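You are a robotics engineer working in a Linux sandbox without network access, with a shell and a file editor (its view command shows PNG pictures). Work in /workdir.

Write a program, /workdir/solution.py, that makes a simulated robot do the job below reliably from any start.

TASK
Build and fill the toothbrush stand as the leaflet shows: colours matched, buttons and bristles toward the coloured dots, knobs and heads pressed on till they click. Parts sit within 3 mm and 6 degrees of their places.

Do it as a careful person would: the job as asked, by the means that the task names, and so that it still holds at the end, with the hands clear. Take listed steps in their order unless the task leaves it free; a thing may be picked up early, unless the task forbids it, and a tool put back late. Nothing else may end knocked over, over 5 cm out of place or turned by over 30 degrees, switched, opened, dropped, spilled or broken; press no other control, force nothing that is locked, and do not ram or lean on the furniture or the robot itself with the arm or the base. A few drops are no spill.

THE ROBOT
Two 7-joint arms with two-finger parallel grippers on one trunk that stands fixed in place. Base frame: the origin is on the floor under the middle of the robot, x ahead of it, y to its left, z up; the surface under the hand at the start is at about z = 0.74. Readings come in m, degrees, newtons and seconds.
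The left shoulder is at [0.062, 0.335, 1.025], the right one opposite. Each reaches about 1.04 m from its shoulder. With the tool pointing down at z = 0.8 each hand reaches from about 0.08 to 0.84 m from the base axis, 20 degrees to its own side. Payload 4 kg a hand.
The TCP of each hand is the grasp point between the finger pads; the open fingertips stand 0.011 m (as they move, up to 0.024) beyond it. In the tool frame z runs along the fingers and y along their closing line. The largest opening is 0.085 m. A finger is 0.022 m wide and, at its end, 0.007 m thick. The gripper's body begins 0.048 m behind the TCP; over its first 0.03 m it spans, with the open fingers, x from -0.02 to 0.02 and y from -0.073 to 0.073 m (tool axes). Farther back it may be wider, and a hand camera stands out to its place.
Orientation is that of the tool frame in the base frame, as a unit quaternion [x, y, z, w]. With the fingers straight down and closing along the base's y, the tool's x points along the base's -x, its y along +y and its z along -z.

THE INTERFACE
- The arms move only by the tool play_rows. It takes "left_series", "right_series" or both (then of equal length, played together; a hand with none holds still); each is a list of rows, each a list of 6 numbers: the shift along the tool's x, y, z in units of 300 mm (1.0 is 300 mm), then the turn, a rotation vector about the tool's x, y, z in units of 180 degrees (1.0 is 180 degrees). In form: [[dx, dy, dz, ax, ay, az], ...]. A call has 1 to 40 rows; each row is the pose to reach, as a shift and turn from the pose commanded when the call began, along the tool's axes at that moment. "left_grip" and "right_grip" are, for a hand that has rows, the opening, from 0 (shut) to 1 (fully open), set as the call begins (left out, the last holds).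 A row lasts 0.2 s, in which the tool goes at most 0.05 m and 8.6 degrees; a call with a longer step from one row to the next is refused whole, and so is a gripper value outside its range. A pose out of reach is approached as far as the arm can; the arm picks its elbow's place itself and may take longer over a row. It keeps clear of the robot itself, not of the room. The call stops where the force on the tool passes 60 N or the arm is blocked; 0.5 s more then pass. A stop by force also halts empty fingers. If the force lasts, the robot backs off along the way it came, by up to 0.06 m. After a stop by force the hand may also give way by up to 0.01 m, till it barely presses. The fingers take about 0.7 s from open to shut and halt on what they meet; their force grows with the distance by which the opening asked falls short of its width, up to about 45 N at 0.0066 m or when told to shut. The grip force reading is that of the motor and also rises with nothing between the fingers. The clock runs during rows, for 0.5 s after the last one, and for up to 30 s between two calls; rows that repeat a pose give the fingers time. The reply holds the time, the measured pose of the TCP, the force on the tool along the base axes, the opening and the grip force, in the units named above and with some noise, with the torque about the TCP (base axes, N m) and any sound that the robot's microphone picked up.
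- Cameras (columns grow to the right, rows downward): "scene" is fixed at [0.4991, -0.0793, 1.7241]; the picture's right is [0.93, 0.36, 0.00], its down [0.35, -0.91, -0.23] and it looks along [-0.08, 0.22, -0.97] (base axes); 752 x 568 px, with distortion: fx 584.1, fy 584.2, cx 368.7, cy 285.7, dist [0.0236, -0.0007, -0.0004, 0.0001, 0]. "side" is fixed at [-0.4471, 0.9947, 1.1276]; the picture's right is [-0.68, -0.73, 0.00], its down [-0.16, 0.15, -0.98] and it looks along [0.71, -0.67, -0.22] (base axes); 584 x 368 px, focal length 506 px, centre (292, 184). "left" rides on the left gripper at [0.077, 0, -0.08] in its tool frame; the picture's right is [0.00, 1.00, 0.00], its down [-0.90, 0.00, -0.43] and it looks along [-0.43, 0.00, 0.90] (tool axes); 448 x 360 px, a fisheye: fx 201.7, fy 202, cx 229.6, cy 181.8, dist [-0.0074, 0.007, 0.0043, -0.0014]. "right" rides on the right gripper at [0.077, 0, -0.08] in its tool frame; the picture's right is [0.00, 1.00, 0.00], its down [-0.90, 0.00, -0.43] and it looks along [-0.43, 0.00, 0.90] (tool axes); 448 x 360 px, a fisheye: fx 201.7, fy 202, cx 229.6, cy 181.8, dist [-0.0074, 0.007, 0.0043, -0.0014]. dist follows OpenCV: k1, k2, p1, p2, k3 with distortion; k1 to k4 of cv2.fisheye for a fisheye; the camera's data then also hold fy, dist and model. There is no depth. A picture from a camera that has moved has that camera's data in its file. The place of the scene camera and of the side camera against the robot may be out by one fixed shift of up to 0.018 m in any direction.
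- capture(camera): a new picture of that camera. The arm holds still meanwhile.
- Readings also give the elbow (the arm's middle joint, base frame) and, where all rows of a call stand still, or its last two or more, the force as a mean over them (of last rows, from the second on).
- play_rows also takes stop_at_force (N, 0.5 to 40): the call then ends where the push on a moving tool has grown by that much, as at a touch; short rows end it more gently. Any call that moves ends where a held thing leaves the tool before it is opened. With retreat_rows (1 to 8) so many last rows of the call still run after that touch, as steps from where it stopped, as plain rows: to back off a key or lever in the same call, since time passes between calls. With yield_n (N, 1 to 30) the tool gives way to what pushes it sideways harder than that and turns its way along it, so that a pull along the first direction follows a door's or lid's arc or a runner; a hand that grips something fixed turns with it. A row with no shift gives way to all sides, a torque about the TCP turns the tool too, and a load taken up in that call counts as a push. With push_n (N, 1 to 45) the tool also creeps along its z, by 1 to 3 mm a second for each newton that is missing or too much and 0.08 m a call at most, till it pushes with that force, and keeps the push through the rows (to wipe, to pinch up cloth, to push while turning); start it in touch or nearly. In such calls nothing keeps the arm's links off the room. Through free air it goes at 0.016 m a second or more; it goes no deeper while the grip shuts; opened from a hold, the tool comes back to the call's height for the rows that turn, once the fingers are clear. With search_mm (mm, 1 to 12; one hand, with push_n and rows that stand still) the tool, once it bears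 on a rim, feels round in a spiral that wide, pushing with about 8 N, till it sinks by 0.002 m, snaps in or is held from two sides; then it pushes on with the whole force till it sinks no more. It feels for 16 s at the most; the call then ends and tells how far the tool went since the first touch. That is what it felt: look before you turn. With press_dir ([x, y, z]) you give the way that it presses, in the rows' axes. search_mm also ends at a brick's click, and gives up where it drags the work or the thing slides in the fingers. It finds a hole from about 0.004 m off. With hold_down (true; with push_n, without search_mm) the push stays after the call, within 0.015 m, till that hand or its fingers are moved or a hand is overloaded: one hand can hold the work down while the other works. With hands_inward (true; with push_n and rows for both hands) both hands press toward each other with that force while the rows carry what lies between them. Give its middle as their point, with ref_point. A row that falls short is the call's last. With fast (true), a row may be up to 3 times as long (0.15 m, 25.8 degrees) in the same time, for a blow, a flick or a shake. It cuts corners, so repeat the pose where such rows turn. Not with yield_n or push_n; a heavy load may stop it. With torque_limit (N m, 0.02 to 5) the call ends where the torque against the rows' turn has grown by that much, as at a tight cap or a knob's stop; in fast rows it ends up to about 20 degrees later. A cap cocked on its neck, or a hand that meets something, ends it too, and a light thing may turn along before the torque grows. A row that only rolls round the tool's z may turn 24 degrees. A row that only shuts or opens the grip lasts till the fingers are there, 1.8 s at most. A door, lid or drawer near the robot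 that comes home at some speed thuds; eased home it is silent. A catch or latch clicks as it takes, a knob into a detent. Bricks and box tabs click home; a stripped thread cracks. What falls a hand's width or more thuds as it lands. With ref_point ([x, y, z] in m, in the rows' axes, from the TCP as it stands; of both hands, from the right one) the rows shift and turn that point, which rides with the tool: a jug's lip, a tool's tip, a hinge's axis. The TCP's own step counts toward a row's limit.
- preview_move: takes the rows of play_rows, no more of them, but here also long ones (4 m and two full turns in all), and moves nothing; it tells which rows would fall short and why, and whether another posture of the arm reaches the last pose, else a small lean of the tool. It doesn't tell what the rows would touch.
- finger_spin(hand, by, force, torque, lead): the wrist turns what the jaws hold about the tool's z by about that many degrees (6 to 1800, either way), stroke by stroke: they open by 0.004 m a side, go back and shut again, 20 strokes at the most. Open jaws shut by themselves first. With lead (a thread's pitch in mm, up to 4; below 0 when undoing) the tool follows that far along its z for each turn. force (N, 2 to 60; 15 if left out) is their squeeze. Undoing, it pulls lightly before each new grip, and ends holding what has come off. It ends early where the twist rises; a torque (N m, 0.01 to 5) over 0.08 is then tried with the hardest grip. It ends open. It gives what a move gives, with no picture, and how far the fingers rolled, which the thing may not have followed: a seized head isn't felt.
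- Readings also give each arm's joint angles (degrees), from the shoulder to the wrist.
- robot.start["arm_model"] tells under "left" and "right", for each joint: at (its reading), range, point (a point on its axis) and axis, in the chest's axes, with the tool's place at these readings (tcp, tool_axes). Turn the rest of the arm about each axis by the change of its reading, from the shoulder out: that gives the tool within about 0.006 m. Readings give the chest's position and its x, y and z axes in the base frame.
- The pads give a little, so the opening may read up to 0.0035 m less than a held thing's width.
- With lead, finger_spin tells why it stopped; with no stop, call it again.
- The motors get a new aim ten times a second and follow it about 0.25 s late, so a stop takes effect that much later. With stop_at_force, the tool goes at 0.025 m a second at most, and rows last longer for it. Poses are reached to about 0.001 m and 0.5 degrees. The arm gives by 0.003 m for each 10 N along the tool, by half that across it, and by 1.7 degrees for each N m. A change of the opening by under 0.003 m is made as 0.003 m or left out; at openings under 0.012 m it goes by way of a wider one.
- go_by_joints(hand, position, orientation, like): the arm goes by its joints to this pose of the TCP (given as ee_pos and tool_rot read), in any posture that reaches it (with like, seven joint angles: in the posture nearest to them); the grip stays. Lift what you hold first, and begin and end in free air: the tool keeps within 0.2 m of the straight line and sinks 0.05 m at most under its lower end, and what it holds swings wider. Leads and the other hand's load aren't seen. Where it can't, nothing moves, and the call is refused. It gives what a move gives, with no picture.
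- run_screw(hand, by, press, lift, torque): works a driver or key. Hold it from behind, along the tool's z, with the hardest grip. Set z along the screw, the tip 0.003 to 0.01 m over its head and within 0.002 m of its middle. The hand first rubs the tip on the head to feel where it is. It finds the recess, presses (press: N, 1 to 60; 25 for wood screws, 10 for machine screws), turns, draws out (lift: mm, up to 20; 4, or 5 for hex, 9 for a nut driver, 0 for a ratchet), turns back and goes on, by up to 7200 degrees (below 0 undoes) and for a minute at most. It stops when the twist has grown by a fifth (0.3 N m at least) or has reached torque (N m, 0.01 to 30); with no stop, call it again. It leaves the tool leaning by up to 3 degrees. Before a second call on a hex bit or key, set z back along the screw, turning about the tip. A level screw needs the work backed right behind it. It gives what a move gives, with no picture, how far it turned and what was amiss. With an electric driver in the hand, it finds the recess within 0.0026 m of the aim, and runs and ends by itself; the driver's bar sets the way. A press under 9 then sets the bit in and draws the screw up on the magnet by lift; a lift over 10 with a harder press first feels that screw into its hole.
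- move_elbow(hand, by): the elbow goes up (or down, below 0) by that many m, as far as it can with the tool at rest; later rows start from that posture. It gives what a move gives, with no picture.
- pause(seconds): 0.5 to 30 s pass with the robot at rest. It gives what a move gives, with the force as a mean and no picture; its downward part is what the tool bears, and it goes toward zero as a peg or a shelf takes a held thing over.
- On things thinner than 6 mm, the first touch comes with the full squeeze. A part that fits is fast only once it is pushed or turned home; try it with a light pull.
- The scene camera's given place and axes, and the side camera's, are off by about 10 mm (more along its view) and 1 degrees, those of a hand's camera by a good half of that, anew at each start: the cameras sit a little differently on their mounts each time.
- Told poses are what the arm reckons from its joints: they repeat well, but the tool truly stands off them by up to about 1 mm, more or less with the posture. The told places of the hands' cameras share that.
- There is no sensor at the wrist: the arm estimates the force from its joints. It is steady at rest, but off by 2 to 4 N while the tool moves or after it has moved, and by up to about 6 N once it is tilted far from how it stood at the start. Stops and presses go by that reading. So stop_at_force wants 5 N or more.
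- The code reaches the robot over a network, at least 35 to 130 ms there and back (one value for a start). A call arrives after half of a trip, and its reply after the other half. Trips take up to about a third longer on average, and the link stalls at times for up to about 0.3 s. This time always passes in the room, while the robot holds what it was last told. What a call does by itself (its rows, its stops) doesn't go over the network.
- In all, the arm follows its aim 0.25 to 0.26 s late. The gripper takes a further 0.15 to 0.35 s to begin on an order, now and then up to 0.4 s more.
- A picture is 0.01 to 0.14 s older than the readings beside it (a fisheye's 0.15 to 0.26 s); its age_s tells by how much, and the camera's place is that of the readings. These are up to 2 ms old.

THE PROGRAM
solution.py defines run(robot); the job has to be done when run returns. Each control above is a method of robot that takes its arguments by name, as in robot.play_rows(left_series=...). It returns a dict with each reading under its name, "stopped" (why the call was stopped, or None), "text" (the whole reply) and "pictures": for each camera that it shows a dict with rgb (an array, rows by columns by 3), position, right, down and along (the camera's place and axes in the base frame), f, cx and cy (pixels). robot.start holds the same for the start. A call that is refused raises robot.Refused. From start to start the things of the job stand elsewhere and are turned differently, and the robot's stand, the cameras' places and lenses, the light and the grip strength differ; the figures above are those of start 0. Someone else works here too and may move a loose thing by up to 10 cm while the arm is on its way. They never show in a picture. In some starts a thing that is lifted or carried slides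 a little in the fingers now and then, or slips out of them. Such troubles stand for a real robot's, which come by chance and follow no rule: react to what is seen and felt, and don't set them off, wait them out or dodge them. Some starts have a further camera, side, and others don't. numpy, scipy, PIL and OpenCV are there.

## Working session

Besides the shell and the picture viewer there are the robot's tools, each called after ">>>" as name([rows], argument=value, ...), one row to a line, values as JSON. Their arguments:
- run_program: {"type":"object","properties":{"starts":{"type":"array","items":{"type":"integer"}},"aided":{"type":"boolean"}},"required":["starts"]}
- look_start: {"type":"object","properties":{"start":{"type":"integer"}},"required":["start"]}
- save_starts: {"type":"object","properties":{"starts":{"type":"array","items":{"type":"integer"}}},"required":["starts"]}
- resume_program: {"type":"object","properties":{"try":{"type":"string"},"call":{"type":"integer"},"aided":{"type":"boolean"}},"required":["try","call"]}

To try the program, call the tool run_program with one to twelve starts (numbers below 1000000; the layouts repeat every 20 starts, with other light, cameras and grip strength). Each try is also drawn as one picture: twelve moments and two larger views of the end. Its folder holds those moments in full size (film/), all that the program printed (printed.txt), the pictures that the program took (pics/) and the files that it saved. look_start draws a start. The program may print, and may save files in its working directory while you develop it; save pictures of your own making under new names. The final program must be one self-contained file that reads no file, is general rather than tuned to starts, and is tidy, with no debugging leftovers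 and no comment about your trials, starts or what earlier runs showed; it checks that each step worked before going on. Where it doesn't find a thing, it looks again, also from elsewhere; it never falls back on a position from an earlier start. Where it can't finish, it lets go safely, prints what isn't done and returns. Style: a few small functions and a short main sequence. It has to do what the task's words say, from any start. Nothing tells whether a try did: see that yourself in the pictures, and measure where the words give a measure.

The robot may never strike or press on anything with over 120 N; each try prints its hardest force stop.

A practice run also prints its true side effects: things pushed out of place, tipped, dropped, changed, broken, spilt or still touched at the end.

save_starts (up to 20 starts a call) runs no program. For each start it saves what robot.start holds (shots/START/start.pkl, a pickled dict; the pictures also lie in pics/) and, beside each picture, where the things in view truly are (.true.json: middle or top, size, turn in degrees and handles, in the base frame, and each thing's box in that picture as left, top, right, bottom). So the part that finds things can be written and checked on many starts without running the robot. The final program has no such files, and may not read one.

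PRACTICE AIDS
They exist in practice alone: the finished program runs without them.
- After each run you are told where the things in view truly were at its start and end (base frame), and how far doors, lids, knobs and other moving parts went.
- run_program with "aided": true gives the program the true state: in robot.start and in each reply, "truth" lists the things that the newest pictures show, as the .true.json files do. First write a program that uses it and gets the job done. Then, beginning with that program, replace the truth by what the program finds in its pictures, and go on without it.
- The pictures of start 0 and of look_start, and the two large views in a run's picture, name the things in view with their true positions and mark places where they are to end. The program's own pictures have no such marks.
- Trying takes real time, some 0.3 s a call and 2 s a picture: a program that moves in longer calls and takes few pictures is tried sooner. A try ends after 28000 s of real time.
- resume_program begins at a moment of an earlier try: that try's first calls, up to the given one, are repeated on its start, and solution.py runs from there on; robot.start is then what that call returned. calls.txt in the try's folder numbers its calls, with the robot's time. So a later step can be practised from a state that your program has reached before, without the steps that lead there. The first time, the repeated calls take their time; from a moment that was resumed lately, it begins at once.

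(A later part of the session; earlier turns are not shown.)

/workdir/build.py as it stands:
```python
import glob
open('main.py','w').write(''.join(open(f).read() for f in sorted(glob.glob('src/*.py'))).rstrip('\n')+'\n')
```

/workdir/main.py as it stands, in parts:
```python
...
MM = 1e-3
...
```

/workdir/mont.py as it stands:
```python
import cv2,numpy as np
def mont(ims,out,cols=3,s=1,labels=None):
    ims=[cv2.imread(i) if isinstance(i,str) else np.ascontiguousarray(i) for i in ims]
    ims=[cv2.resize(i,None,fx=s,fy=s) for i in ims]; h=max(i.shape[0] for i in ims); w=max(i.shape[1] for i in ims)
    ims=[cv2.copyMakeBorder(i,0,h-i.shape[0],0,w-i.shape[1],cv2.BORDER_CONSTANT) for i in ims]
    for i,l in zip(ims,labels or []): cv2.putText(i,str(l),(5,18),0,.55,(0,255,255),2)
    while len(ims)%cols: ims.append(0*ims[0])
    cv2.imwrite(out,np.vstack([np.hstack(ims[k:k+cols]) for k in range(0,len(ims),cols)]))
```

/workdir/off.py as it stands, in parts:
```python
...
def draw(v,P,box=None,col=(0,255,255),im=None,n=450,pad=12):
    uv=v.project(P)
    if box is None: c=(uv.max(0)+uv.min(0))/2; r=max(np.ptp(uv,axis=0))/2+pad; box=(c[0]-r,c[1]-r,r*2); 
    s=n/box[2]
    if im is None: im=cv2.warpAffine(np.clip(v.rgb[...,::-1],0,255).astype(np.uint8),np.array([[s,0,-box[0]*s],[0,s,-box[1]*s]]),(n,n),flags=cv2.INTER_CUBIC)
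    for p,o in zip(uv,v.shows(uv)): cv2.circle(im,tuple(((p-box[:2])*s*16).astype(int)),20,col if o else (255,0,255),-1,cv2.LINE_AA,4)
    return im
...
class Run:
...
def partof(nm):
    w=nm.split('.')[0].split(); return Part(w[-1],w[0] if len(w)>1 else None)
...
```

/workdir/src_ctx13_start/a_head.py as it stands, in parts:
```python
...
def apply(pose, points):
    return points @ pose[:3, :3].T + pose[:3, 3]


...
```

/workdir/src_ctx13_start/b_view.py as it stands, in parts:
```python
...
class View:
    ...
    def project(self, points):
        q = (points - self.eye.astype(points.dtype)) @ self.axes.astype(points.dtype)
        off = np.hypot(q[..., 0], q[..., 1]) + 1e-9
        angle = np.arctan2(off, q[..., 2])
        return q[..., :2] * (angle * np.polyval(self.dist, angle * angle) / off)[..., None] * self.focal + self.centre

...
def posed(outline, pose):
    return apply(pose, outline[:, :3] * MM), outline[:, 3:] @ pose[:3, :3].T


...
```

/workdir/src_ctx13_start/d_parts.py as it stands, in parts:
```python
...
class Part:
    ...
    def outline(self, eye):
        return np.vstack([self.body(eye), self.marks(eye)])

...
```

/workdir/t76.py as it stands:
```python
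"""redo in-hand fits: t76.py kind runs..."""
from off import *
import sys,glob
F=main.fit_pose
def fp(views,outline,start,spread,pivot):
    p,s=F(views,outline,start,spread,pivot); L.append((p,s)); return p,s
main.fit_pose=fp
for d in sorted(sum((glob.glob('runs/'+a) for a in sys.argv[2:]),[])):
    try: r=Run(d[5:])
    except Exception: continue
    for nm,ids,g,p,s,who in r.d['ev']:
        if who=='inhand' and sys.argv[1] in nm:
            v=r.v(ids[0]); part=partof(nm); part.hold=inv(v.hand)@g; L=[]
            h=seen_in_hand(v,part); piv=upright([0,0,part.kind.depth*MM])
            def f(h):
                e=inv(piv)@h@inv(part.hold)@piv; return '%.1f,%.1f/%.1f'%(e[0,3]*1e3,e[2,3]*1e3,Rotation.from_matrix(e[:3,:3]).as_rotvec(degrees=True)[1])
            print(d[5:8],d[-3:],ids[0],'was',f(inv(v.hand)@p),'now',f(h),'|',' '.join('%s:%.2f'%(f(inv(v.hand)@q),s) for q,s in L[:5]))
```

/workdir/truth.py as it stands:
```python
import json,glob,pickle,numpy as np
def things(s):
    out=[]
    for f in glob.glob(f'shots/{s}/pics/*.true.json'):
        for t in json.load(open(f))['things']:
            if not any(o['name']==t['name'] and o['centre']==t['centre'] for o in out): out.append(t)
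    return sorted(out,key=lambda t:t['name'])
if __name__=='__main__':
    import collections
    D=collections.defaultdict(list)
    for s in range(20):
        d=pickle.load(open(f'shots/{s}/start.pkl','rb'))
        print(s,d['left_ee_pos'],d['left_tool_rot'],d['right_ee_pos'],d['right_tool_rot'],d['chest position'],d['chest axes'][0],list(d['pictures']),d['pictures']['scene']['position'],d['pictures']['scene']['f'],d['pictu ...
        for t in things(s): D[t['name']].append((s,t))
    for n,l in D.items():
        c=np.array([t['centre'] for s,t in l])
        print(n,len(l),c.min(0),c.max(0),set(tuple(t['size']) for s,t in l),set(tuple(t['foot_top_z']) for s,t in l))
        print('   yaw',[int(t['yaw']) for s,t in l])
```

```bash
cd /workdir && cat src/b_view.py; cat src/a_head.py
```

```text
# ------------------------------------------------------------------ pictures

class View:
    """A hand camera's picture, with the pose of the camera and of the fingers."""

    def __init__(self, picture, mount, gains, hand, opening):
        self.rgb = picture["rgb"].astype(np.float32) * gains.astype(np.float32)
        axes = np.array([picture[k] for k in ("right", "down", "along")]).T
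        self.told = rigid(picture["position"], Rotation.from_matrix(axes))
        self.focal = np.array([picture["f"], picture["fy"]], np.float32)
        self.centre = np.array([picture["cx"], picture["cy"]], np.float32)
        self.dist = np.array([*picture["dist"][::-1], 1], np.float32)
        self.glare = np.clip((cv2.blur(picture["rgb"][..., 0].astype(np.float32), (3, 3)) - 215) / 35, 0, 1)
        self.hand, self.maps = hand, {}
        self.remount(mount)
        rows, columns = np.indices(self.rgb.shape[:2])
        self.free = (rows > 3) & (np.hypot(columns - picture["cx"], rows - picture["cy"]) < 1.04 * picture["f"])
        boxes = [itertools.product((x0, x1), side * np.linspace(y0, y1, 4), np.linspace(z0, z1, 4))
                 for side in (-1, 1) for x0, x1, y0, y1, z0, z1 in hand_boxes(opening)[:4]]
        self.free = self.free_of([apply(hand, np.array(list(box)) * MM) for box in boxes])

    def remount(self, mount):
        """Correct the camera's told pose by a shift and a turn in its own axes."""
        pose = nudged(self.told, mount, self.told)
        self.eye, self.axes = spot_of(pose), pose[:3, :3]

    def project(self, points):
        q = (points - self.eye.astype(points.dtype)) @ self.axes.astype(points.dtype)
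        off = np.hypot(q[..., 0], q[..., 1]) + 1e-9
        angle = np.arctan2(off, q[..., 2])
        return q[..., :2] * (angle * np.polyval(self.dist, angle * angle) / off)[..., None] * self.focal + self.centre

    def free_of(self, bodies):
        """The mask of the usable pixels that none of the bodies covers; each is given by points on it."""
        free = self.free.astype(np.uint8)
        for points in bodies:
            cv2.fillConvexPoly(free, cv2.convexHull(self.project(points).round().astype(np.int32)), 0)
        return free

    def shows(self, pixels, bodies=()):
        free = self.free_of(bodies) if bodies else self.free
        return sample(free, pixels.reshape(len(pixels), -1, 2), cv2.INTER_NEAREST).reshape(pixels.shape[:-1])

    def map(self, name):
        """How strongly each pixel has a colour, or is on an edge. For white, pale and pink only differences count."""
        if name not in self.maps:
            smooth = cv2.GaussianBlur(self.rgb, (0, 0), 0.6) + 4
            hue, saturation, _ = cv2.split(cv2.cvtColor(smooth, cv2.COLOR_RGB2HSV))
            if name == "white":
                self.maps[name] = 2.2 * np.log(np.maximum(smooth.min(2), 45)) - 3 * np.maximum(saturation, 0.12)
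            elif name == "pale":
                self.maps[name] = np.maximum(self.map("white"), np.percentile(self.map("white")[self.free > 0], 60))
            elif name == "pink":
                self.maps[name] = 5 * np.log(np.minimum(smooth[..., 0], 1.1 * smooth[..., 2]) / smooth[..., 1])
            elif name == "edge":
                slope = norm(np.gradient(np.log(smooth[..., 1] + 30)), axis=0)
                self.maps[name] = 1.5 * cv2.GaussianBlur(np.tanh(14 * slope), (0, 0), 0.7)
            else:
                middle, width, least = HUES[name]
                if name == "wood":  # glare makes it pale and yellow
                    middle, width, least = middle + 11 * self.glare, width + 14 * self.glare, least - 0.06 * self.glare
                self.maps[name] = (np.clip(3 * (1 - abs(wrap(hue - middle)) / width), 0, 1)
                                   * np.clip(2 * saturation / least - 1, 0, 1))
        return self.maps[name]


def sample(image, pixels, how=cv2.INTER_LINEAR):
    return cv2.remap(image, pixels.astype(np.float32), None, how, borderMode=cv2.BORDER_REPLICATE)


def white_balance(picture):
    """Channel gains that make the table grey."""
    pixels = picture["rgb"][20:200, 100:350].reshape(-1, 3).astype(float)
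    grey = np.median(pixels[(np.ptp(pixels, axis=1) < 0.25 * pixels.max(1)) & (pixels.max(1) > 40)], axis=0)
    return grey.mean() / grey


def hand_boxes(opening):
    """The bulk of one half of the hand as boxes (x0, x1, y0, y1, z0, z1), in mm in the tool's frame."""
    gap = opening / MM / 2
    tip = np.interp(gap, [10, 19, 27.5, 35, 42.5], [24, 23, 20.5, 16.5, 11])
    wide = min(gap + 38, 74)
    return np.array([[-11, 11, gap, gap + 9, -13, tip], [-11, 11, gap, gap + 20, -13, -2],
                     [-14, 14, gap, wide, -50, -12], [-20, 20, 0, wide, -83, -48],
                     [0, 101, 0, 25, -115, -78], [-56, 79, 0, 46, -330, -83]])


# Rough search. A probe is a colour, a point that has it and a point nearby that has not, in mm.

def contrast(view, probes, poses, round_=False):
    """How well the probes fit at each pose, and what share of them the picture shows.

    Those of a round thing are first turned until their x axis points away from the camera.
    """
    spots, axes = poses[:, :3, 3].astype(np.float32), poses[:, :3, :3].transpose(0, 2, 1).astype(np.float32)
    if round_:
        axes[:, 1] = unit(np.cross(axes[:, 2], spots - view.eye))
        axes[:, 0] = np.cross(axes[:, 1], axes[:, 2])
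    score, seen = 0, 0
    for colour in sorted({probe[0] for probe in probes}):
        pairs = np.array([probe[1:] for probe in probes if probe[0] == colour], np.float32) * MM
        inner, outer = (view.project(spots[:, None] + pairs[:, k] @ axes) for k in (0, 1))
        shown = view.shows(inner) & view.shows(outer)
        step = sample(view.map(colour), inner) - sample(view.map(colour), outer)
        score, seen = score + (np.clip(step, -0.5, 1) * shown).sum(1), seen + shown.sum(1)
    return score / len(probes), seen / len(probes)


def rate(views, probes, spots, stance=STANDING, round_=True):
    """The probes' mean fit over the pictures that show them, for a thing that has this stance at each spot."""
    if not len(spots):
        return np.zeros(0)
    poses = stance + np.pad(spots[..., None], ((0, 0), (0, 1), (3, 0)))
    score, seen = np.hstack([np.sum([contrast(view, probes, chunk, round_) for view in views], 0)
                             for chunk in chunks(poses)])
    return score / (np.maximum(seen, 0.8) + 0.1 * (len(views) - 1))


def peaks(spots, scores, count, apart):
    """The indices of the best spots, best first."""
    scores, found = scores.copy(), []
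    for _ in range(count):
        found.append(scores.argmax())
        scores[norm(spots - spots[found[-1]], axis=1) < apart] = -1
    return found


def best_poses(views, probes, spots, stances=(STANDING,), round_=True):
    """Up to four poses at which the probes fit well, the best first."""
    if not len(spots):
        return []
    scores = np.array([rate(views, probes, spots, stance, round_) for stance in stances])
    return [upright(spots[k]) @ stances[scores[:, k].argmax()] for k in peaks(spots, scores.max(0), 4, 0.007)
            if scores[:, k].max() > max(0.27, 0.7 * scores.max())]


def disc_probes(colour, inner, outer, height, count=8):
    return [(colour, (inner * np.cos(a), inner * np.sin(a), height), (outer * np.cos(a), outer * np.sin(a), height))
            for a in np.arange(count) * 2 * np.pi / count]


def rod_probes(colour, inner, outer, *heights):
    return [(colour, (0, side * inner, h), (0, side * outer, h)) for h in heights for side in (-1, 1)]


def end_probes(colour, inner, outer, height):
    """Probes across the far rim of a top or, with radii below zero, the near rim of a foot."""
    return [(colour, (x * inner, y * inner, height), (x * outer, y * outer, height))
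            for x, y in ((0.8, -0.6), (1, 0), (0.8, 0.6))]


# Fine fit. An outline is an array of rows (point, tangent), in mm.

def ring(radius, height, middle=(0, 0), facing=0, span=360, count=24):
    a = np.radians(facing + span * ((np.arange(count) + 0.5) / count - 0.5))
    c, s = np.cos(a), np.sin(a)
    return np.column_stack([middle[0] + radius * c, middle[1] + radius * s, height + 0 * a, -s, c, 0 * a])


def arc(eye, radius, height, count=8):
    """The half of a ring toward the eye or, with a radius below zero, away from it."""
    return ring(radius, height, facing=bearing(eye), span=140, count=count)


def badge(x, height, radius, facing=0, span=360, count=10):
    """A ring that stands upright across the x axis."""
    return ring(radius, x, (0, height), facing, span, count)[:, [2, 0, 1, 5, 3, 4]]


def line(start, end, count=8):
    start, end = np.array(start, float), np.array(end, float)
    share = np.linspace(0.12, 0.88, count)[:, None]
    return np.hstack([start + share * (end - start), np.tile(unit(end - start), (count, 1))])


def rectangle(half_x, half_y, height, count=6):
    corners = [(x * half_x, y * half_y, height) for x, y in ((1, 1), (-1, 1), (-1, -1), (1, -1))]
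    return np.vstack([line(corners[k - 1], corners[k], count) for k in range(4)])


def flanks(eye, *profile):
    """The two sides of a round shaft with this profile of (radius, height) pairs, as seen from eye."""
    rows = []
    for low, high in zip(profile, profile[1:]):
        spread = np.degrees(np.arccos(min(1, low[0] / np.hypot(*eye[:2]))))
        for side in (upright(yaw=bearing(eye) + a) for a in (-spread, spread)):
            rows.append(line(*(apply(side, np.array([r, 0, h])) for r, h in (low, high)), 4))
    return np.vstack(rows)


def posed(outline, pose):
    return apply(pose, outline[:, :3] * MM), outline[:, 3:] @ pose[:3, :3].T


def find_edges(view, points, tangents, reach):
    """For each point the nearest strong edge across the tangent: its pixel, normal, weight and visibility."""
    pixels = view.project(points)
    normals = unit(view.project(points + 1e-4 * tangents) - pixels) @ [[0, 1], [-1, 0]]
    steps = np.arange(-reach - 1, reach + 1.01, 0.25)
    profile = sample(view.rgb, pixels[:, None] + steps[:, None] * normals[:, None], cv2.INTER_CUBIC)
    slope = norm(profile[:, 6:] - profile[:, :-6], axis=2) / (profile.mean((1, 2))[:, None] + 40)
    before, here, after = slope[:, :-2], slope[:, 1:-1], slope[:, 2:]
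    steps = steps[4:-4]
    merit = here * (here >= before) * (here >= after) * np.exp(-0.5 * (steps / reach) ** 2)
    best = np.arange(len(points)), merit.argmax(1)
    shift = steps[best[1]] + 0.125 * (before[best] - after[best]) / (before[best] - 2 * here[best] + after[best] - 1e-9)
    weights = np.clip(merit[best] / 0.15 - 0.3, 0, 1)
    return pixels + np.clip(shift, -reach, reach)[:, None] * normals, normals, weights, view.shows(pixels)


def fit_edges(views, model, guess, spread, reaches=(3, 2, 1.5)):
    """Move a model onto the pictures' edges. model(view, x) gives points and tangents.

    spread tells how far each parameter may be from its guess. Returns the parameters and the
    share of the visible outline that then lies on an edge.
    """
    guess, spread = np.array(guess, float), np.array(spread, float)
    x = guess

    def misses(x):
        return np.concatenate([((v.project(model(v, x)[0]) - pixels) * normals).sum(1)
                               for v, (pixels, normals, _, _) in zip(views, found)])

    def residuals(x, scale):
        robust = scale * np.arctan(misses(x) * weights * shown / scale)
        return np.r_[robust, 0.4 * (x - guess) / spread]

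    for reach in reaches:
        found = [find_edges(v, *model(v, x), reach) for v in views]
        weights, shown = (np.concatenate([f[k] for f in found]) for k in (2, 3))
        x = least_squares(residuals, x, x_scale=spread, max_nfev=8, args=(0.35 * reach,)).x
    return x, ((abs(misses(x)) < 0.9) * weights * shown).sum() / max(shown.sum(), 0.4 * len(shown))


def fit_pose(views, outline, guess, spread, pivot=None, reaches=(3, 2, 1.5)):
    """Fit the pose of outline(eye); spread is in mm and degrees, in the axes of the pivot."""
    pivot = guess if pivot is None else pivot
    lines = {view: outline(apply(inv(guess), view.eye) / MM) for view in views}
    x, support = fit_edges(views, lambda view, x: posed(lines[view], nudged(guess, x, pivot)), np.zeros(6),
                           np.multiply(spread, [MM, MM, MM, 1, 1, 1]), reaches)
    return nudged(guess, x, pivot), support


def agreement(view, outline, poses):
    """How well an outline lies on a picture's edges at each of these poses."""
    points, tangents = (rows @ poses[:, :3, :3].transpose(0, 2, 1) for rows in (outline[:, :3] * MM, outline[:, 3:]))
    pixels = view.project(points + poses[:, None, :3, 3])
    normals = unit(view.project(points + poses[:, None, :3, 3] + 1e-4 * tangents) - pixels) @ [[0, 1], [-1, 0]]
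    inner, outer = (sample(view.rgb, pixels + side * normals) for side in (-0.8, 0.8))
    return (np.tanh(6 * norm(inner - outer, axis=2) / ((inner + outer).mean(2) + 80)) * view.shows(pixels)).mean(1)


"""Build and fill the toothbrush stand, guided by the two hand cameras."""
import itertools
from collections import namedtuple
from contextlib import contextmanager, suppress

import cv2
import numpy as np
from numpy.linalg import inv, norm
from scipy.optimize import least_squares
from scipy.spatial import cKDTree
from scipy.spatial.transform import Rotation

MM = 1e-3
TABLE = 0.74
UP = np.array([0.0, 0.0, 1.0])
STANDING, ORIGIN = np.eye(4), np.zeros((1, 3))
COLOURS = ("red", "green", "blue", "purple")
# Middle and half width of each hue in degrees, and its least saturation.
HUES = {"red": (2, 20, 0.3), "wood": (36, 13, 0.2), "yellow": (57, 14, 0.45), "green": (118, 42, 0.2),
        "teal": (178, 25, 0.25), "blue": (222, 22, 0.25), "purple": (270, 28, 0.2)}


class Trouble(Exception):
    """A step did not work."""


class Lost(Trouble):
    """A part is nowhere to be seen."""


class Blocked(Trouble):
    """No hand can take a part to where it is to go."""


# ------------------------------------------------------------------ geometry
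# A pose is a 4 x 4 matrix. Angles are in degrees.

def wrap(angle, period=360):
    return (angle + period / 2) % period - period / 2


def unit(v):
    return v / (norm(v, axis=-1, keepdims=True) + 1e-12)


def bearing(v):
    return np.degrees(np.arctan2(v[1], v[0]))


def rigid(position, rotation):
    pose = np.eye(4)
    pose[:3, :3], pose[:3, 3] = rotation.as_matrix(), position
    return pose


def upright(position=(0, 0, 0), yaw=0):
    return rigid(position, Rotation.from_euler("z", yaw, degrees=True))


def raised(pose, by):
    return upright(by * UP) @ pose


def nudged(pose, x, pivot):
    """The pose after a shift x[:3] and a turn x[3:] in the axes of the pivot."""
    return pivot @ rigid(x[:3], Rotation.from_rotvec(x[3:], degrees=True)) @ inv(pivot) @ pose


def variants(pose, pivot, *ranges):
    """The pose after each mix of these shifts (mm) and turns in the axes of the pivot, and the mixes."""
    mixes = np.array(list(itertools.product(*ranges)), float)
    steps = np.tile(np.eye(4), (len(mixes), 1, 1))
    steps[:, :3, :3], steps[:, :3, 3] = Rotation.from_rotvec(mixes[:, 3:], degrees=True).as_matrix(), mixes[:, :3] * MM
    return pivot @ steps @ inv(pivot) @ pose, mixes


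def apply(pose, points):
    return points @ pose[:3, :3].T + pose[:3, 3]


def spot_of(pose):
    return pose[:3, 3]


def yaw_of(pose):
    return bearing(pose[:3, 0])


def tilt_of(pose):
    """0 for a thing that stands, 90 for one that leans or lies and 180 for one that is upside down."""
    return 0 if pose[2, 2] > 0.97 else 90 if pose[2, 2] > -0.5 else 180


def lies(pose):
    return abs(pose[2, 2]) < 0.5


def chunks(rows, most=8000):
    return np.array_split(rows, len(rows) // most + 1)


def grid(middle, half, step):
    x, y = (np.linspace(-h, h, round(2 * h / step) + 1) for h in np.broadcast_to(half, 2))
    return np.stack(np.broadcast_arrays(x[:, None], y, 0.0), -1).reshape(-1, 3) + middle
```

```bash
cd /workdir && python t76.py post '046*' 2>&1 | cut -c1-200; for s in 138 139; do grep -n "===== post" runs/046_start$s/log.txt; done
```

```text
046 055 41 was 0.4,0.5/0.1 now 0.4,0.5/0.1 | 0.3,0.6/0.1:0.92 0.4,0.5/0.1:0.94 0.1,0.8/0.3:0.92 0.9,0.1/-0.1:0.94 1.4,0.7/2.7:0.82
046 055 45 was 0.0,0.0/0.1 now 0.0,0.0/0.1 | 0.0,0.0/0.1:0.81 0.1,-0.0/0.1:0.81 0.1,-0.0/0.1:0.81 -0.8,0.8/0.6:0.79 0.7,0.3/1.7:0.77
046 123 41 was -0.6,4.5/-0.7 now -0.6,4.5/-0.7 | 0.1,0.2/-0.0:0.45 -0.1,1.5/-0.2:0.56 -0.6,5.4/1.1:0.84 0.1,4.5/0.8:0.86 -1.5,6.4/1.6:0.82
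046 123 45 was -0.5,1.1/2.3 now -0.5,1.1/2.3 | 0.1,0.2/0.3:0.62 -0.5,1.1/2.3:0.79 -0.6,1.2/2.4:0.79 -1.3,1.9/2.7:0.79 -0.3,1.6/3.9:0.63
046 130 41 was 0.0,0.3/-0.3 now 0.0,0.3/-0.3 | 0.0,0.3/-0.3:0.90 0.2,0.2/-0.4:0.88 0.2,0.2/-0.4:0.88 -0.2,0.6/-0.2:0.88 -0.1,-2.6/1.1:0.72
046 130 45 was -0.1,-0.1/-0.1 now -0.1,-0.1/-0.1 | -0.1,-0.1/-0.1:0.94 -0.1,-0.1/-0.1:0.94 -0.1,-0.1/-0.1:0.94 -1.5,1.1/0.7:0.85 1.5,-0.1/2.7:0.83
046 131 41 was -0.3,1.0/1.2 now -0.3,1.0/1.2 | -0.0,0.3/0.4:0.70 -0.3,1.0/1.2:0.78 -0.3,1.0/1.2:0.78 -0.4,1.3/1.7:0.77 -1.0,1.7/1.5:0.80
046 131 45 was 0.0,3.5/1.3 now 0.0,3.5/1.3 | 0.4,0.2/0.4:0.37 0.4,-1.2/1.1:0.55 0.0,3.5/1.3:0.81 -0.2,3.7/1.5:0.81 -0.4,4.0/1.6:0.77
046 132 41 was -0.7,0.6/2.4 now -0.7,0.6/2.4 | -0.2,-0.5/0.4:0.54 -0.7,0.6/2.4:0.85 -1.3,1.3/2.8:0.81 -0.8,0.7/2.5:0.85 -1.0,2.1/5.0:0.76
046 132 45 was -0.2,0.1/-0.6 now -0.2,0.1/-0.6 | -0.1,0.1/-0.4:0.58 -0.2,0.1/-0.6:0.81 0.1,-0.2/-0.8:0.85 -1.7,1.5/0.3:0.77 1.2,0.7/3.8:0.71
046 133 41 was -0.3,-0.1/-0.4 now -0.3,-0.1/-0.4 | -0.3,-0.1/-0.4:0.90 -0.6,0.1/-0.5:0.87 -1.0,0.5/-0.3:0.89 -0.7,1.4/2.3:0.84 -0.1,-0.4/-0.8:0.88
046 133 45 was -0.1,0.1/-0.0 now -0.1,0.1/-0.0 | -0.1,0.1/-0.0:0.91 -0.4,0.3/0.1:0.92 0.0,1.0/2.4:0.83 -0.4,0.3/0.1:0.92 -0.9,0.9/0.3:0.90
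046 134 44 was -0.7,0.5/0.3 now -0.7,0.5/0.3 | -0.2,-0.1/0.0:0.79 -0.7,0.5/0.3:0.81 -0.9,2.1/3.3:0.79 -1.9,1.7/0.8:0.86 -0.7,0.5/0.3:0.81
046 134 48 was -1.7,4.5/0.1 now -1.7,4.5/0.1 | 0.1,0.1/0.1:0.46 -0.6,-0.6/1.1:0.49 0.0,2.9/-0.9:0.85 -1.7,4.5/0.1:0.95 0.5,4.5/4.9:0.81
046 135 44 was 0.1,0.6/1.6 now 0.1,0.6/1.6 | 0.1,0.2/0.3:0.69 0.1,0.6/1.6:0.84 0.3,0.9/2.9:0.84 -0.2,1.5/3.2:0.85 -0.1,0.8/1.6:0.84
046 135 48 was -0.7,0.5/-0.6 now -0.7,0.5/-0.6 | -0.4,0.2/-0.6:0.87 -0.7,0.5/-0.6:0.89 -0.6,0.4/-0.7:0.89 -1.8,1.3/0.2:0.89 -0.9,1.3/2.3:0.73
046 136 44 was 0.0,0.3/-0.2 now 0.0,0.3/-0.2 | 0.0,0.3/-0.2:0.83 -0.1,0.4/-0.1:0.83 -0.6,1.0/0.1:0.83 1.4,-1.1/-0.8:0.78 0.3,1.5/3.2:0.80
046 136 48 was -0.6,-0.3/-0.7 now -0.6,-0.3/-0.7 | -0.5,-0.3/-0.6:0.73 -0.6,-0.3/-0.7:0.75 -0.3,-0.5/-0.8:0.80 -2.1,0.9/0.2:0.80 -0.4,2.1/5.6:0.68
046 137 41 was -0.0,0.0/-0.1 now -0.0,0.0/-0.1 | -0.0,0.0/-0.1:0.84 0.1,-0.1/-0.2:0.86 0.1,-0.1/-0.2:0.86 1.1,0.5/3.7:0.77 -1.9,1.7/1.0:0.75
046 137 45 was -0.6,0.4/-0.4 now -0.6,0.4/-0.4 | -0.3,0.1/-0.4:0.86 -0.6,0.4/-0.4:0.89 -0.9,0.7/-0.3:0.89 -0.3,0.0/-0.6:0.91 -0.4,1.2/2.0:0.85
046 138 41 was -0.6,0.4/2.8 now -0.6,0.4/2.8 | -0.1,-0.7/0.8:0.69 -0.6,0.4/2.8:0.84 -0.9,0.7/3.1:0.87 -1.5,1.3/3.4:0.87 -1.5,0.6/1.8:0.83
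046 138 42 was -0.8,0.6/-0.8 now -0.8,0.6/-0.8 | -0.1,0.3/-0.2:0.67 -0.8,0.6/-0.8:0.71 0.2,1.4/3.3:0.61 -1.5,0.3/-2.6:0.79 -0.8,0.6/-0.8:0.71
046 138 46 was -1.0,12.1/1.0 now -1.0,12.1/1.0 | -0.1,-0.3/0.1:0.31 -0.4,-0.3/0.9:0.41 -1.0,12.1/1.0:0.91 -1.8,13.1/1.4:0.85 0.3,10.3/0.4:0.87
046 139 55 was -0.8,1.1/1.8 now -0.8,1.1/1.8 | 0.1,-0.0/0.6:0.64 -0.8,1.1/1.8:0.84 -1.2,2.2/3.6:0.85 0.1,1.0/2.9:0.82 -1.8,1.0/-0.1:0.78
046 139 56 was -0.1,0.6/1.9 now -0.1,0.6/1.9 | -0.2,-0.1/-0.0:0.72 -0.1,0.6/1.9:0.75 -1.1,-0.2/-1.8:0.81 0.1,1.0/3.4:0.76 -1.8,0.5/-1.5:0.82
046 139 57 was -0.8,-0.0/-1.6 now -0.8,-0.0/-1.6 | -0.2,0.0/-0.2:0.67 -0.8,-0.0/-1.6:0.80 -1.0,-0.3/-2.7:0.92 -1.3,0.1/-2.4:0.87 -0.3,-1.0/-2.9:0.83
046 139 58 was 0.4,-0.1/-2.0 now 0.4,-0.1/-2.0 | -0.0,0.7/-0.7:0.70 0.4,-0.1/-2.0:0.90 0.6,-0.2/-2.1:0.90 -1.1,1.3/-1.3:0.77 1.6,0.8/2.7:0.71
046 139 61 was -0.4,0.5/-0.2 now -0.4,0.5/-0.2 | -0.2,0.3/-0.2:0.84 -0.4,0.5/-0.2:0.91 -0.8,1.0/0.0:0.91 -0.2,1.6/2.5:0.87 0.0,0.1/-0.5:0.91
046 139 84 was -0.1,-0.5/0.0 now -0.1,-0.5/0.0 | -0.1,-0.5/0.0:0.95 0.0,-0.7/-0.1:0.93 0.0,-0.7/-0.1:0.93 -1.0,0.3/0.5:0.95 0.5,-1.1/-0.3:0.93
283: 176  282 ===== post [ 404.2 -120.9  745. ][ 0.7  0.  -0. ]
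399: 245  371 ===== post [404.2 -59.1 745. ][ 0.3 -0.  -0. ]
464: 224  383 ===== post [ 404.1 -120.5  745.1][-0.8  0.  -0. ]
715: 375  595 ===== post [490.4 448.6 748.7][97.1 83.3  4. ]
```

```bash
cd /workdir && ./lg 046_start138 176 300 all | head -150
```

```text
 176 282 view 38 left
 176 282 fit follow_base marks.<lambda> [38] sup 0.92 d [-0.1 0.1 -0.1] [ 0. 0. -0.2] -> [417.2 150.3 758.8] -0.3
 176 282 fit inspect purple cup.outline [38] sup 0.90 d [ 0.4 0.7 -0. ] [-0. -0. -0.] -> [453.1 72.9 748.9] 45.0
 176 282 ===== post [ 404.2 -120.9 745. ][ 0.7 0. -0. ]
 176 282 plan post left grip [271. -0.] key -90 0 turn 0 tilt 0 > False
 177 285 l play [ 403.6 -121.1 900. ] F [ 1.5 -0.4 -0.2] w56.8 g0 q3467 [ 24. 73. 67. -131.] 
 178 286 l play {'left_grip': 0.4} [ 403.6 -121.1 900. ] F [ 1.7 -0.3 -0.2] w33.6 g0 q3467 [ 24. 73. 67. -131.] 
 180 287 view 39 left
 180 287 fit standing post.body [39] sup 0.41 d [ 2.4 -0.2 0. ] [0. 0. 0.] -> [ 404.7 -125.1 745. ] 0.0
 180 287 fit standing post.outline [39] sup 0.43 d [-0.2 0. 0. ] [ 0. -0. 0.3] -> [ 404.6 -125.2 745. ] 88.3
 180 287 fit standing post.outline [39] sup 0.48 d [0. 0.1 0. ] [-0. -0. 1.8] -> [ 404.6 -125.3 745. ] 178.2
 180 287 fit standing post.body [39] sup 0.79 d [-1.3 -1.7 -0. ] [0. 0. 0.] -> [ 404.9 -120.5 745. ] 0.0
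 180 287 fit standing post.outline [39] sup 0.76 d [-0.1 0.1 -0. ] [0. 0. 1.3] -> [ 404.8 -120.6 745. ] 89.3
 180 287 fit standing post.outline [39] sup 0.76 d [ 0. 0. -0.] [ 0. -0. 2.2] -> [ 404.8 -120.6 745. ] 179.6
 180 287 fit standing post.body [39] sup 0.23 d [ 1.4 -0.9 0. ] [ 0. 0. -0.] -> [ 411.6 -125.8 745. ] -0.0
 180 287 fit standing post.outline [39] sup 0.36 d [0.1 2.1 0. ] [ 0. -0. -0.6] -> [ 410.8 -123.9 745. ] 27.4
 180 287 fit standing post.outline [39] sup 0.36 d [0.6 0.1 0. ] [-0. 0. 0.6] -> [ 410.4 -123.4 745. ] 115.9
 180 287 fit standing post.body [39] sup 0.75 d [ 0.6 0.1 -0. ] [-0. 0. -0.] -> [ 404.9 -120.7 745. ] 0.7
 180 287 fit standing post.outline [39] sup 0.78 d [ 0. -0. -0.] [0. 0. 1.4] -> [ 404.9 -120.7 745. ] 90.1
 180 287 fit standing post.outline [39] sup 0.78 d [ 0.1 -0. -0. ] [ 0. -0. 1.6] -> [ 404.8 -120.7 745. ] 179.7
 180 287 plan post left grip [90. 0.] key -90 0 turn 0 tilt 0 > False
 181 291 l play [ 404.5 -121.4 900.2] F [ 2. -0.7 -0.8] w33.6 g0 q3467 [ 1. 72. 66. -52.] 
 182 294 l play [ 405.5 -120.4 899.8] F [ 2. -0.4 -0.3] w33.6 g0 q3467 [-21. 72. 67. 27.] 
 183 295 l play {'left_grip': 0.4} [ 405.2 -120.7 899.6] F [ 1.9 -0.4 -0.3] w33.6 g0 q3467 [-21. 72. 67. 27.] 
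 184 296 l play [ 405.2 -120.7 899.7] F [ 2.1 -0.2 -0.3] w33.6 g0 q3467 [-21. 72. 67. 27.] 
 185 300 l play {'stop_at_force': 7} [ 405. -120.2 820.1] F [ 1.2 -0.9 0.5] w33.6 g0 q3467 [-20. 77. 57. 26.] 
 185 300 gap -0.9
 187 301 view 40 left
 187 301 fit take post.outline [40] sup 0.81 d [ 0.7 -1.4 -0. ] [ 0. -0. -0.5] -> [ 405.5 -122.1 744.9] 179.1
 188 302 l play {'left_grip': 0.0} [ 405.4 -120.5 820.6] F [ 1.5 -0.9 0.8] w22.0 g49 q3467 [-20. 77. 57. 26.] 
 189 306 l play [427.6 -55.3 945.7] F [ 0.7 -1. -1. ] w22.0 g49 q3467 [ -2. 77. 68. -40.] 
 190 310 l play [452.3 20.5 876.3] F [ 0.7 -0.6 -0.1] w22.0 g49 q3467 [ 21. 91. 56. -116.] 
 192 311 view 41 left
 192 311 fit seen_in_hand post.outline [41] sup 0.69 d [-0.1 -0.3 -0.7] [-0. 0.8 -0. ] -> [452.3 22.4 801.2] -0.4
 192 311 fit seen_in_hand post.outline [41] sup 0.84 d [-0.6 -0.5 0.4] [ 0.1 2.8 -0. ] -> [452. 24.3 800.2] -0.4
 192 311 inhand [-0.6 -0.5 0.4] [ 0.1 2.8 -0. ]
 192 311 fit follow_base marks.<lambda> [41] sup 0.95 d [-0. -0.3 -0. ] [0. 0. 0.1] -> [417.2 149.9 758.8] -0.2
 192 311 fit seen_goal marks.<lambda> [41] sup 0.58 d [ 1.1 -0.5 -0. ] [ 0. 0. -0.] -> [453.8 21.3 748.8] -0.2
 193 312 l play [453.4 21.6 841.3] F [ 0.8 0.8 -0.5] w22.0 g49 q3467 [ 19. 95. 48. -112.] 
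 194 314 l play {'stop_at_force': 7} [452.6 20.8 836.2] F [ 1.2 -0.2 0. ] w22.0 g49 q3467 [ 18. 95. 48. -112.] ['stopped in row 6 (left hand): TOUCH']
 194 314 gap 15.4
 195 315 l play [452.8 21.6 840.4] F [ 0.9 -0.2 -0.5] w22.0 g49 q3467 [ 19. 95. 48. -112.] 
 196 316 l play {'stop_at_force': 7} [453. 21.7 836.2] F [ 1.2 0.1 -0.2] w22.0 g49 q3467 [ 18. 95. 47. -112.] ['stopped in row 5 (left hand): TOUCH']
 196 316 gap 15.4
 197 317 l play [452.5 20.5 840. ] F [ 1. -0.1 -0.2] w22.0 g49 q3467 [ 19. 95. 48. -112.] 
 198 318 l play {'stop_at_force': 7} [452.1 20.4 836.4] F [ 0.8 0.4 -0.1] w22.0 g49 q3467 [ 19. 95. 48. -112.] ['stopped in row 5 (left hand): TOUCH']
 198 318 gap 15.6
 199 319 l play [453.3 20.1 840.4] F [-0.2 -1.3 -0.5] w22.0 g48 q3467 [ 19. 95. 48. -112.] 
 200 321 l play {'stop_at_force': 7} [453.2 20.4 836.2] F [ 0.4 -0.2 0.5] w22.0 g49 q3467 [ 19. 95. 48. -112.] ['stopped in row 5 (left hand): TOUCH']
 200 321 gap 15.4
 201 321 l play [452.8 20.3 840.1] F [ 1.3 -1.6 -0.2] w22.0 g49 q3467 [ 19. 95. 48. -112.] 
 202 323 l play {'stop_at_force': 7} [453.4 20.3 836.3] F [ 0.2 -0.1 -1. ] w22.0 g49 q3467 [ 19. 95. 48. -112.] ['stopped in row 5 (left hand): TOUCH']
 202 323 gap 15.5
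 203 324 l play [453.6 22.2 840.2] F [ 1.5 -0.7 -0.7] w22.0 g49 q3467 [ 19. 95. 48. -112.] 
 204 325 l play {'stop_at_force': 7} [454. 22.3 836.3] F [ 0.7 -0.1 -0.3] w22.0 g48 q3467 [ 19. 95. 48. -111.] ['stopped in row 5 (left hand): TOUCH']
 204 325 gap 15.5
 205 326 l play [452.7 22.4 840.3] F [ 0.9 -0.3 -0.7] w22.0 g48 q3467 [ 19. 96. 47. -112.] 
 206 327 l play {'stop_at_force': 7} [453.2 22.2 836.2] F [1.7 0.6 0.2] w22.0 g48 q3467 [ 19. 96. 47. -112.] ['stopped in row 4 (left hand): TOUCH']
 206 327 gap 15.4
 207 328 l play [451.5 21.7 840. ] F [ 0.5 -0.7 0.1] w22.0 g49 q3467 [ 19. 95. 48. -112.] 
 208 330 l play {'stop_at_force': 7} [452. 21.5 836.3] F [ 1.6 -1.6 0.6] w22.0 g49 q3467 [ 18. 96. 47. -111.] ['stopped in row 5 (left hand): TOUCH']
 208 330 gap 15.5
 209 330 l play [450.7 20.8 840.4] F [ 1.2 -1.1 -0.2] w22.0 g49 q3467 [ 19. 95. 48. -112.] 
 210 332 l play {'stop_at_force': 7} [450.9 20.4 836.5] F [1.2 0.4 0.1] w22.0 g49 q3467 [ 19. 95. 48. -112.] ['stopped in row 5 (left hand): TOUCH']
 210 332 gap 15.7
 211 332 l play [452.3 20.2 840.4] F [ 0.3 -1.1 -0.4] w22.0 g49 q3467 [ 19. 95. 48. -112.] 
 212 334 l play {'stop_at_force': 7} [452.4 19.9 836.3] F [1.1 0. 0.5] w22.0 g48 q3467 [ 19. 95. 48. -112.] ['stopped in row 5 (left hand): TOUCH']
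 212 334 gap 15.5
 213 335 l play [454. 18.6 839.8] F [ 1.2 -0.5 -1.6] w22.0 g49 q3467 [ 19. 95. 48. -112.] 
 214 336 l play {'stop_at_force': 7} [453.4 19.3 836.2] F [ 1.9 -1.2 -0.3] w22.0 g49 q3467 [ 19. 95. 48. -112.] ['stopped in row 5 (left hand): TOUCH']
 214 336 gap 15.4
 215 337 l play [455.1 19.7 840.6] F [ 1.7 -0.1 -1.2] w22.0 g49 q3467 [ 19. 94. 49. -112.] 
 216 338 l play {'stop_at_force': 7} [454.8 20.6 836.2] F [ 0.5 -0.2 0.4] w22.0 g49 q3467 [ 19. 95. 48. -112.] ['stopped in row 4 (left hand): TOUCH']
 216 338 gap 15.4
 217 339 l play [454.7 21.8 840.1] F [ 0.9 0. -1.7] w22.0 g49 q3467 [ 19. 95. 48. -112.] 
 218 341 l play {'stop_at_force': 7} [455.4 21.8 836.3] F [ 0.7 -0.8 -0.4] w22.0 g48 q3467 [ 19. 96. 47. -111.] ['stopped in row 5 (left hand): TOUCH']
 218 341 gap 15.5
 219 341 l play [453.1 24. 839.7] F [ 1.1 -0.7 -0.9] w22.0 g49 q3467 [ 19. 96. 48. -111.] 
 220 343 l play {'stop_at_force': 7} [453.2 23.6 836.1] F [ 0.3 -0.4 -0.1] w22.0 g48 q3467 [ 19. 96. 47. -111.] ['stopped in row 5 (left hand): TOUCH']
 220 343 gap 15.3
 221 344 l play [452.5 23.2 839.9] F [ 0.4 -0.7 -0.8] w22.0 g48 q3467 [ 19. 95. 48. -112.] 
 222 345 l play {'stop_at_force': 7} [452.1 22.7 835.9] F [ 1. -0.4 0.1] w22.0 g49 q3467 [ 19. 95. 48. -112.] ['stopped in row 5 (left hand): TOUCH']
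 222 345 gap 15.1
 223 346 l play [450.8 21.8 840.3] F [0.7 0.5 0.4] w22.0 g49 q3467 [ 19. 96. 47. -112.] 
 224 347 l play {'stop_at_force': 7} [451.5 21.7 836.2] F [-0.7 0.5 0.3] w22.0 g48 q3467 [ 19. 96. 47. -111.] ['stopped in row 5 (left hand): TOUCH']
 224 347 gap 15.4
 225 349 l play [452.6 21.5 876.5] F [ 1.6 -0.4 0.4] w22.0 g49 q3467 [ 20. 93. 53. -112.] 
 227 350 view 42 left
 227 350 fit seen_in_hand post.outline [42] sup 0.67 d [-0.1 -0.3 0.3] [-0. -0.2 -0. ] -> [451.7 21.3 800.6] -0.3
 227 350 fit seen_in_hand post.outline [42] sup 0.71 d [-0.9 -0.4 0.6] [ 0. -0.8 -0. ] -> [451.6 19.8 800.3] -0.3
 227 350 inhand [-0.8 -0.4 0.6] [ 0. -0.8 -0. ]
 227 350 fit follow_base marks.<lambda> [42] sup 0.95 d [-0.1 0.2 -0. ] [0. 0. 0.] -> [417.1 150.1 758.8] -0.2
 227 350 fit seen_goal marks.<lambda> [42] sup 0.54 d [ 1.1 -0.7 -0. ] [ 0. 0. -0.] -> [453.8 21.3 748.8] -0.2
 228 351 l play [453.2 22.6 842.2] F [ 1.9 -0.7 0.3] w22.0 g50 q3467 [ 20. 95. 49. -112.] 
 229 353 l play {'stop_at_force': 7} [453.8 23.3 835.4] F [ 1.4 -0.7 0.6] w22.0 g48 q3467 [ 20. 95. 48. -112.] ['stopped in row 6 (left hand): TOUCH']
 229 353 gap 14.0
 230 354 l play [452.7 20.9 838.3] F [ 0.8 -1.3 -1.5] w22.0 g48 q3467 [ 20. 95. 48. -113.] 
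 231 355 l play {'stop_at_force': 7} [452.6 21.5 836. ] F [ 1. -0.7 -0.8] w22.0 g48 q3467 [ 20. 95. 48. -112.] ['stopped in row 4 (left hand): TOUCH']
 231 355 gap 14.6
 232 356 l play [452.4 21.5 839.6] F [ 0.8 -1.1 -0.5] w22.0 g49 q3467 [ 20. 95. 48. -112.] 
 233 357 l play {'stop_at_force': 7} [453.1 21.4 836.1] F [ 0.6 -0.3 0.1] w22.0 g49 q3467 [ 20. 95. 48. -112.] ['stopped in row 5 (left hand): TOUCH']
 233 357 gap 14.7
 234 358 l play [452.9 21.4 840.3] F [ 0.8 0.1 -0.7] w22.0 g49 q3467 [ 20. 95. 48. -112.] 
 235 360 l play {'stop_at_force': 7} [453.2 21.6 836.2] F [ 1. -0.2 0.6] w22.0 g49 q3467 [ 20. 95. 48. -112.] ['stopped in row 5 (left hand): TOUCH']
 235 360 gap 14.8
 236 360 l play [454.3 21. 840.5] F [ 0.4 -1.1 -1.2] w22.0 g49 q3467 [ 20. 94. 50. -112.] 
 237 362 l play {'stop_at_force': 7} [454. 21.7 836.3] F [ 0.8 0. -0.6] w22.0 g49 q3467 [ 20. 94. 49. -112.] ['stopped in row 5 (left hand): TOUCH']
 237 362 gap 14.9
 238 363 l play [453.8 22.3 840.1] F [ 0.7 -0.4 -0.7] w22.0 g48 q3467 [ 20. 95. 49. -112.] 
 239 364 l play {'stop_at_force': 7} [454.3 22.7 835.8] F [ 0.5 -0.7 0.2] w22.0 g49 q3467 [ 20. 95. 48. -112.] ['stopped in row 5 (left hand): TOUCH']
 239 364 gap 14.4
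 240 365 l play [452.7 22.7 840. ] F [ 1.5 -0.4 -1.3] w22.0 g49 q3467 [ 20. 95. 48. -112.] 
 241 367 l play {'stop_at_force': 7} [453.5 23.9 825. ] F [1.6 0.5 0.7] w22.0 g49 q3467 [ 20. 95. 47. -112.] ['stopped in row 8 (left hand): TOUCH']
 241 367 gap 3.6
 242 369 l play {'left_grip': 0.4} [453.3 23.4 825. ] F [1.7 0.2 0.2] w33.6 g0 q3467 [ 20. 95. 47. -112.] 
 243 370 l play [452.7 23.5 899.8] F [ 0.6 -1.1 -0.6] w33.6 g0 q3467 [ 22. 91. 58. -114.] 
 245 371 view 43 left
 245 371 fit follow_base marks.<lambda> [43] sup 0.93 d [-0. -0.4 -0. ] [ 0. 0. -0.] -> [417.1 149.7 758.7] -0.2
 245 371 fit inspect post.outline [43] sup 0.78 d [ 0.6 -0.7 0. ] [0. 0. 1.4] -> [453.3 21.4 748.8] 1.2
 245 371 ===== post [404.2 -59.1 745. ][ 0.3 -0. -0. ]
 245 371 plan post left grip [180. 0.] key -180 0 turn 0 tilt 0 > False
 246 375 l play [404.7 -59.5 900.1] F [ 1.6 -0.2 -0.5] w33.6 g0 q3467 [ -1. 84. 60. -49.] 
 247 375 l play {'left_grip': 0.4} [404.9 -59.4 900.3] F [ 1.5 -0.2 -0.4] w33.6 g0 q3467 [ -1. 84. 60. -49.] 
 249 376 view 44 left
 249 376 fit standing post.body [44] sup 0.29 d [-2.4 -0.2 -0. ] [ 0. -0. -0.] -> [397.9 -59.3 745. ] -0.0
 249 376 fit standing post.outline [44] sup 0.43 d [ 1.1 -0. 0. ] [-0. -0. -7.6] -> [399. -59.2 745. ] 0.4
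 249 376 fit standing post.outline [44] sup 0.40 d [1.2 0.2 0. ] [-0. 0. -3.7] -> [400.2 -58.9 745. ] -3.3
 249 376 fit standing post.body [44] sup 0.38 d [ 1. -0.3 0. ] [0. 0. 0.] -> [407.2 -55.4 745. ] 0.0
 249 376 fit standing post.outline [44] sup 0.41 d [-1.1 0.4 0. ] [-0. -0. 5.3] -> [406.4 -56.2 745. ] 73.3
 249 376 fit standing post.outline [44] sup 0.56 d [-1. -0. 0.] [ 0. -0. 5.] -> [406.2 -57.2 745. ] 78.4
 249 376 fit standing post.body [44] sup 0.42 d [-0.5 1.1 -0. ] [-0. 0. 0.] -> [409.8 -60. 745. ] 0.0
 249 376 fit standing post.outline [44] sup 0.50 d [-0. 0.3 -0. ] [ 0. -0. 1.4] -> [409.5 -59.9 745. ] 65.4
 249 376 fit standing post.outline [44] sup 0.51 d [ 0.1 -0. -0. ] [ 0. -0. 0.3] -> [409.5 -59.9 744.9] 65.6
 249 376 fit standing post.body [44] sup 0.79 d [ 1.6 0.1 -0. ] [-0. 0. 0.] -> [405.8 -59. 745. ] 0.3
 249 376 fit standing post.outline [44] sup 0.79 d [ 0.2 -0.1 0. ] [-0. -0. -2.9] -> [406.1 -59.1 745. ] 1.4
 249 376 fit standing post.outline [44] sup 0.79 d [ 0.2 -0.1 0. ] [-0. -0. 0.8] -> [406.3 -59.2 745. ] 2.1
 249 376 plan post left grip [182. 0.] key -180 0 turn 0 tilt 0 > False
 250 378 l play [406.3 -59.6 900.5] F [ 0.8 -0.5 1.3] w33.6 g0 q3467 [ -1. 84. 60. -50.] 
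 251 379 l play {'left_grip': 0.4} [406.2 -59.5 900.5] F [ 0.8 -0.2 1.3] w33.6 g0 q3467 [ -1. 84. 60. -50.] 
 252 380 l play [406.2 -59.5 900.5] F [ 1. -0.3 1.4] w33.6 g0 q3467 [ -1. 84. 60. -50.] 
 253 384 l play {'stop_at_force': 7} [406.4 -59. 820.9] F [ 0.8 -0.2 0.9] w33.6 g0 q3467 [ -0. 88. 49. -51.] 
 253 384 gap -0.1
 255 385 view 45 left
 255 385 fit take post.outline [45] sup 0.86 d [ 0.2 -0.3 -0. ] [-0. 0. -1.5] -> [406.5 -59.5 745. ] 0.6
 256 386 l play {'left_grip': 0.0} [406.5 -59.1 821.4] F [ 0.8 -0.2 0.9] w22.0 g49 q3467 [ -0. 88. 49. -51.] 
 257 390 l play [452.2 278.1 877.1] F [ 1.4 -0.8 -0.3] w22.0 g49 q3467 [ 5. 111. 45. -7.] 
 259 391 view 46 left
 259 391 fit seen_in_hand post.outline [46] sup 0.31 d [-0.1 0.2 -0.3] [-0. 0.1 0. ] -> [452.5 278.4 801.4] 0.1
 259 391 fit seen_in_hand post.outline [46] sup 0.41 d [-0.4 0.9 -0.3] [ 0.2 0.9 -0. ] -> [453.3 278. 801.4] 0.2
 259 391 inhand [-1. 1. 12.1] [ 0.3 1. -0.1]
```

```bash
cd /workdir && cat > t90.py <<'EOF'
from off import *
import sys
ims=[];lab=[]
for a in sys.argv[1:]:
    run,i=a.split(':'); i=int(i); r=Run('046_start'+run)
    for nm,ids,g,p,s,who in r.d['ev']:
        if who=='inhand' and ids[0]==i:
            v=r.v(i); part=partof(nm); part.hold=inv(v.hand)@g
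            o=lambda p:posed(part.outline(apply(inv(p),v.eye)/MM),p)[0]
            uv=v.project(np.vstack([o(g),o(p)])); c=(uv.max(0)+uv.min(0))/2; rad=np.ptp(uv,axis=0).max()/2+10; box=(c[0]-rad,c[1]-rad,2*rad)
            ims.append(draw(v,o(g)[:0].reshape(0,3) if 0 else o(g)[:1],box,n=480)); lab.append(a)
            im=draw(v,o(g),box,n=480); im=draw(v,o(p),box,col=(255,0,0),im=im,n=480); ims.append(im); lab.append(a)
mont(ims,'v/a.png',cols=4,s=1,labels=lab)
EOF
python t90.py 138:41 139:55 132:41 130:45
```

```text
(no output)
```

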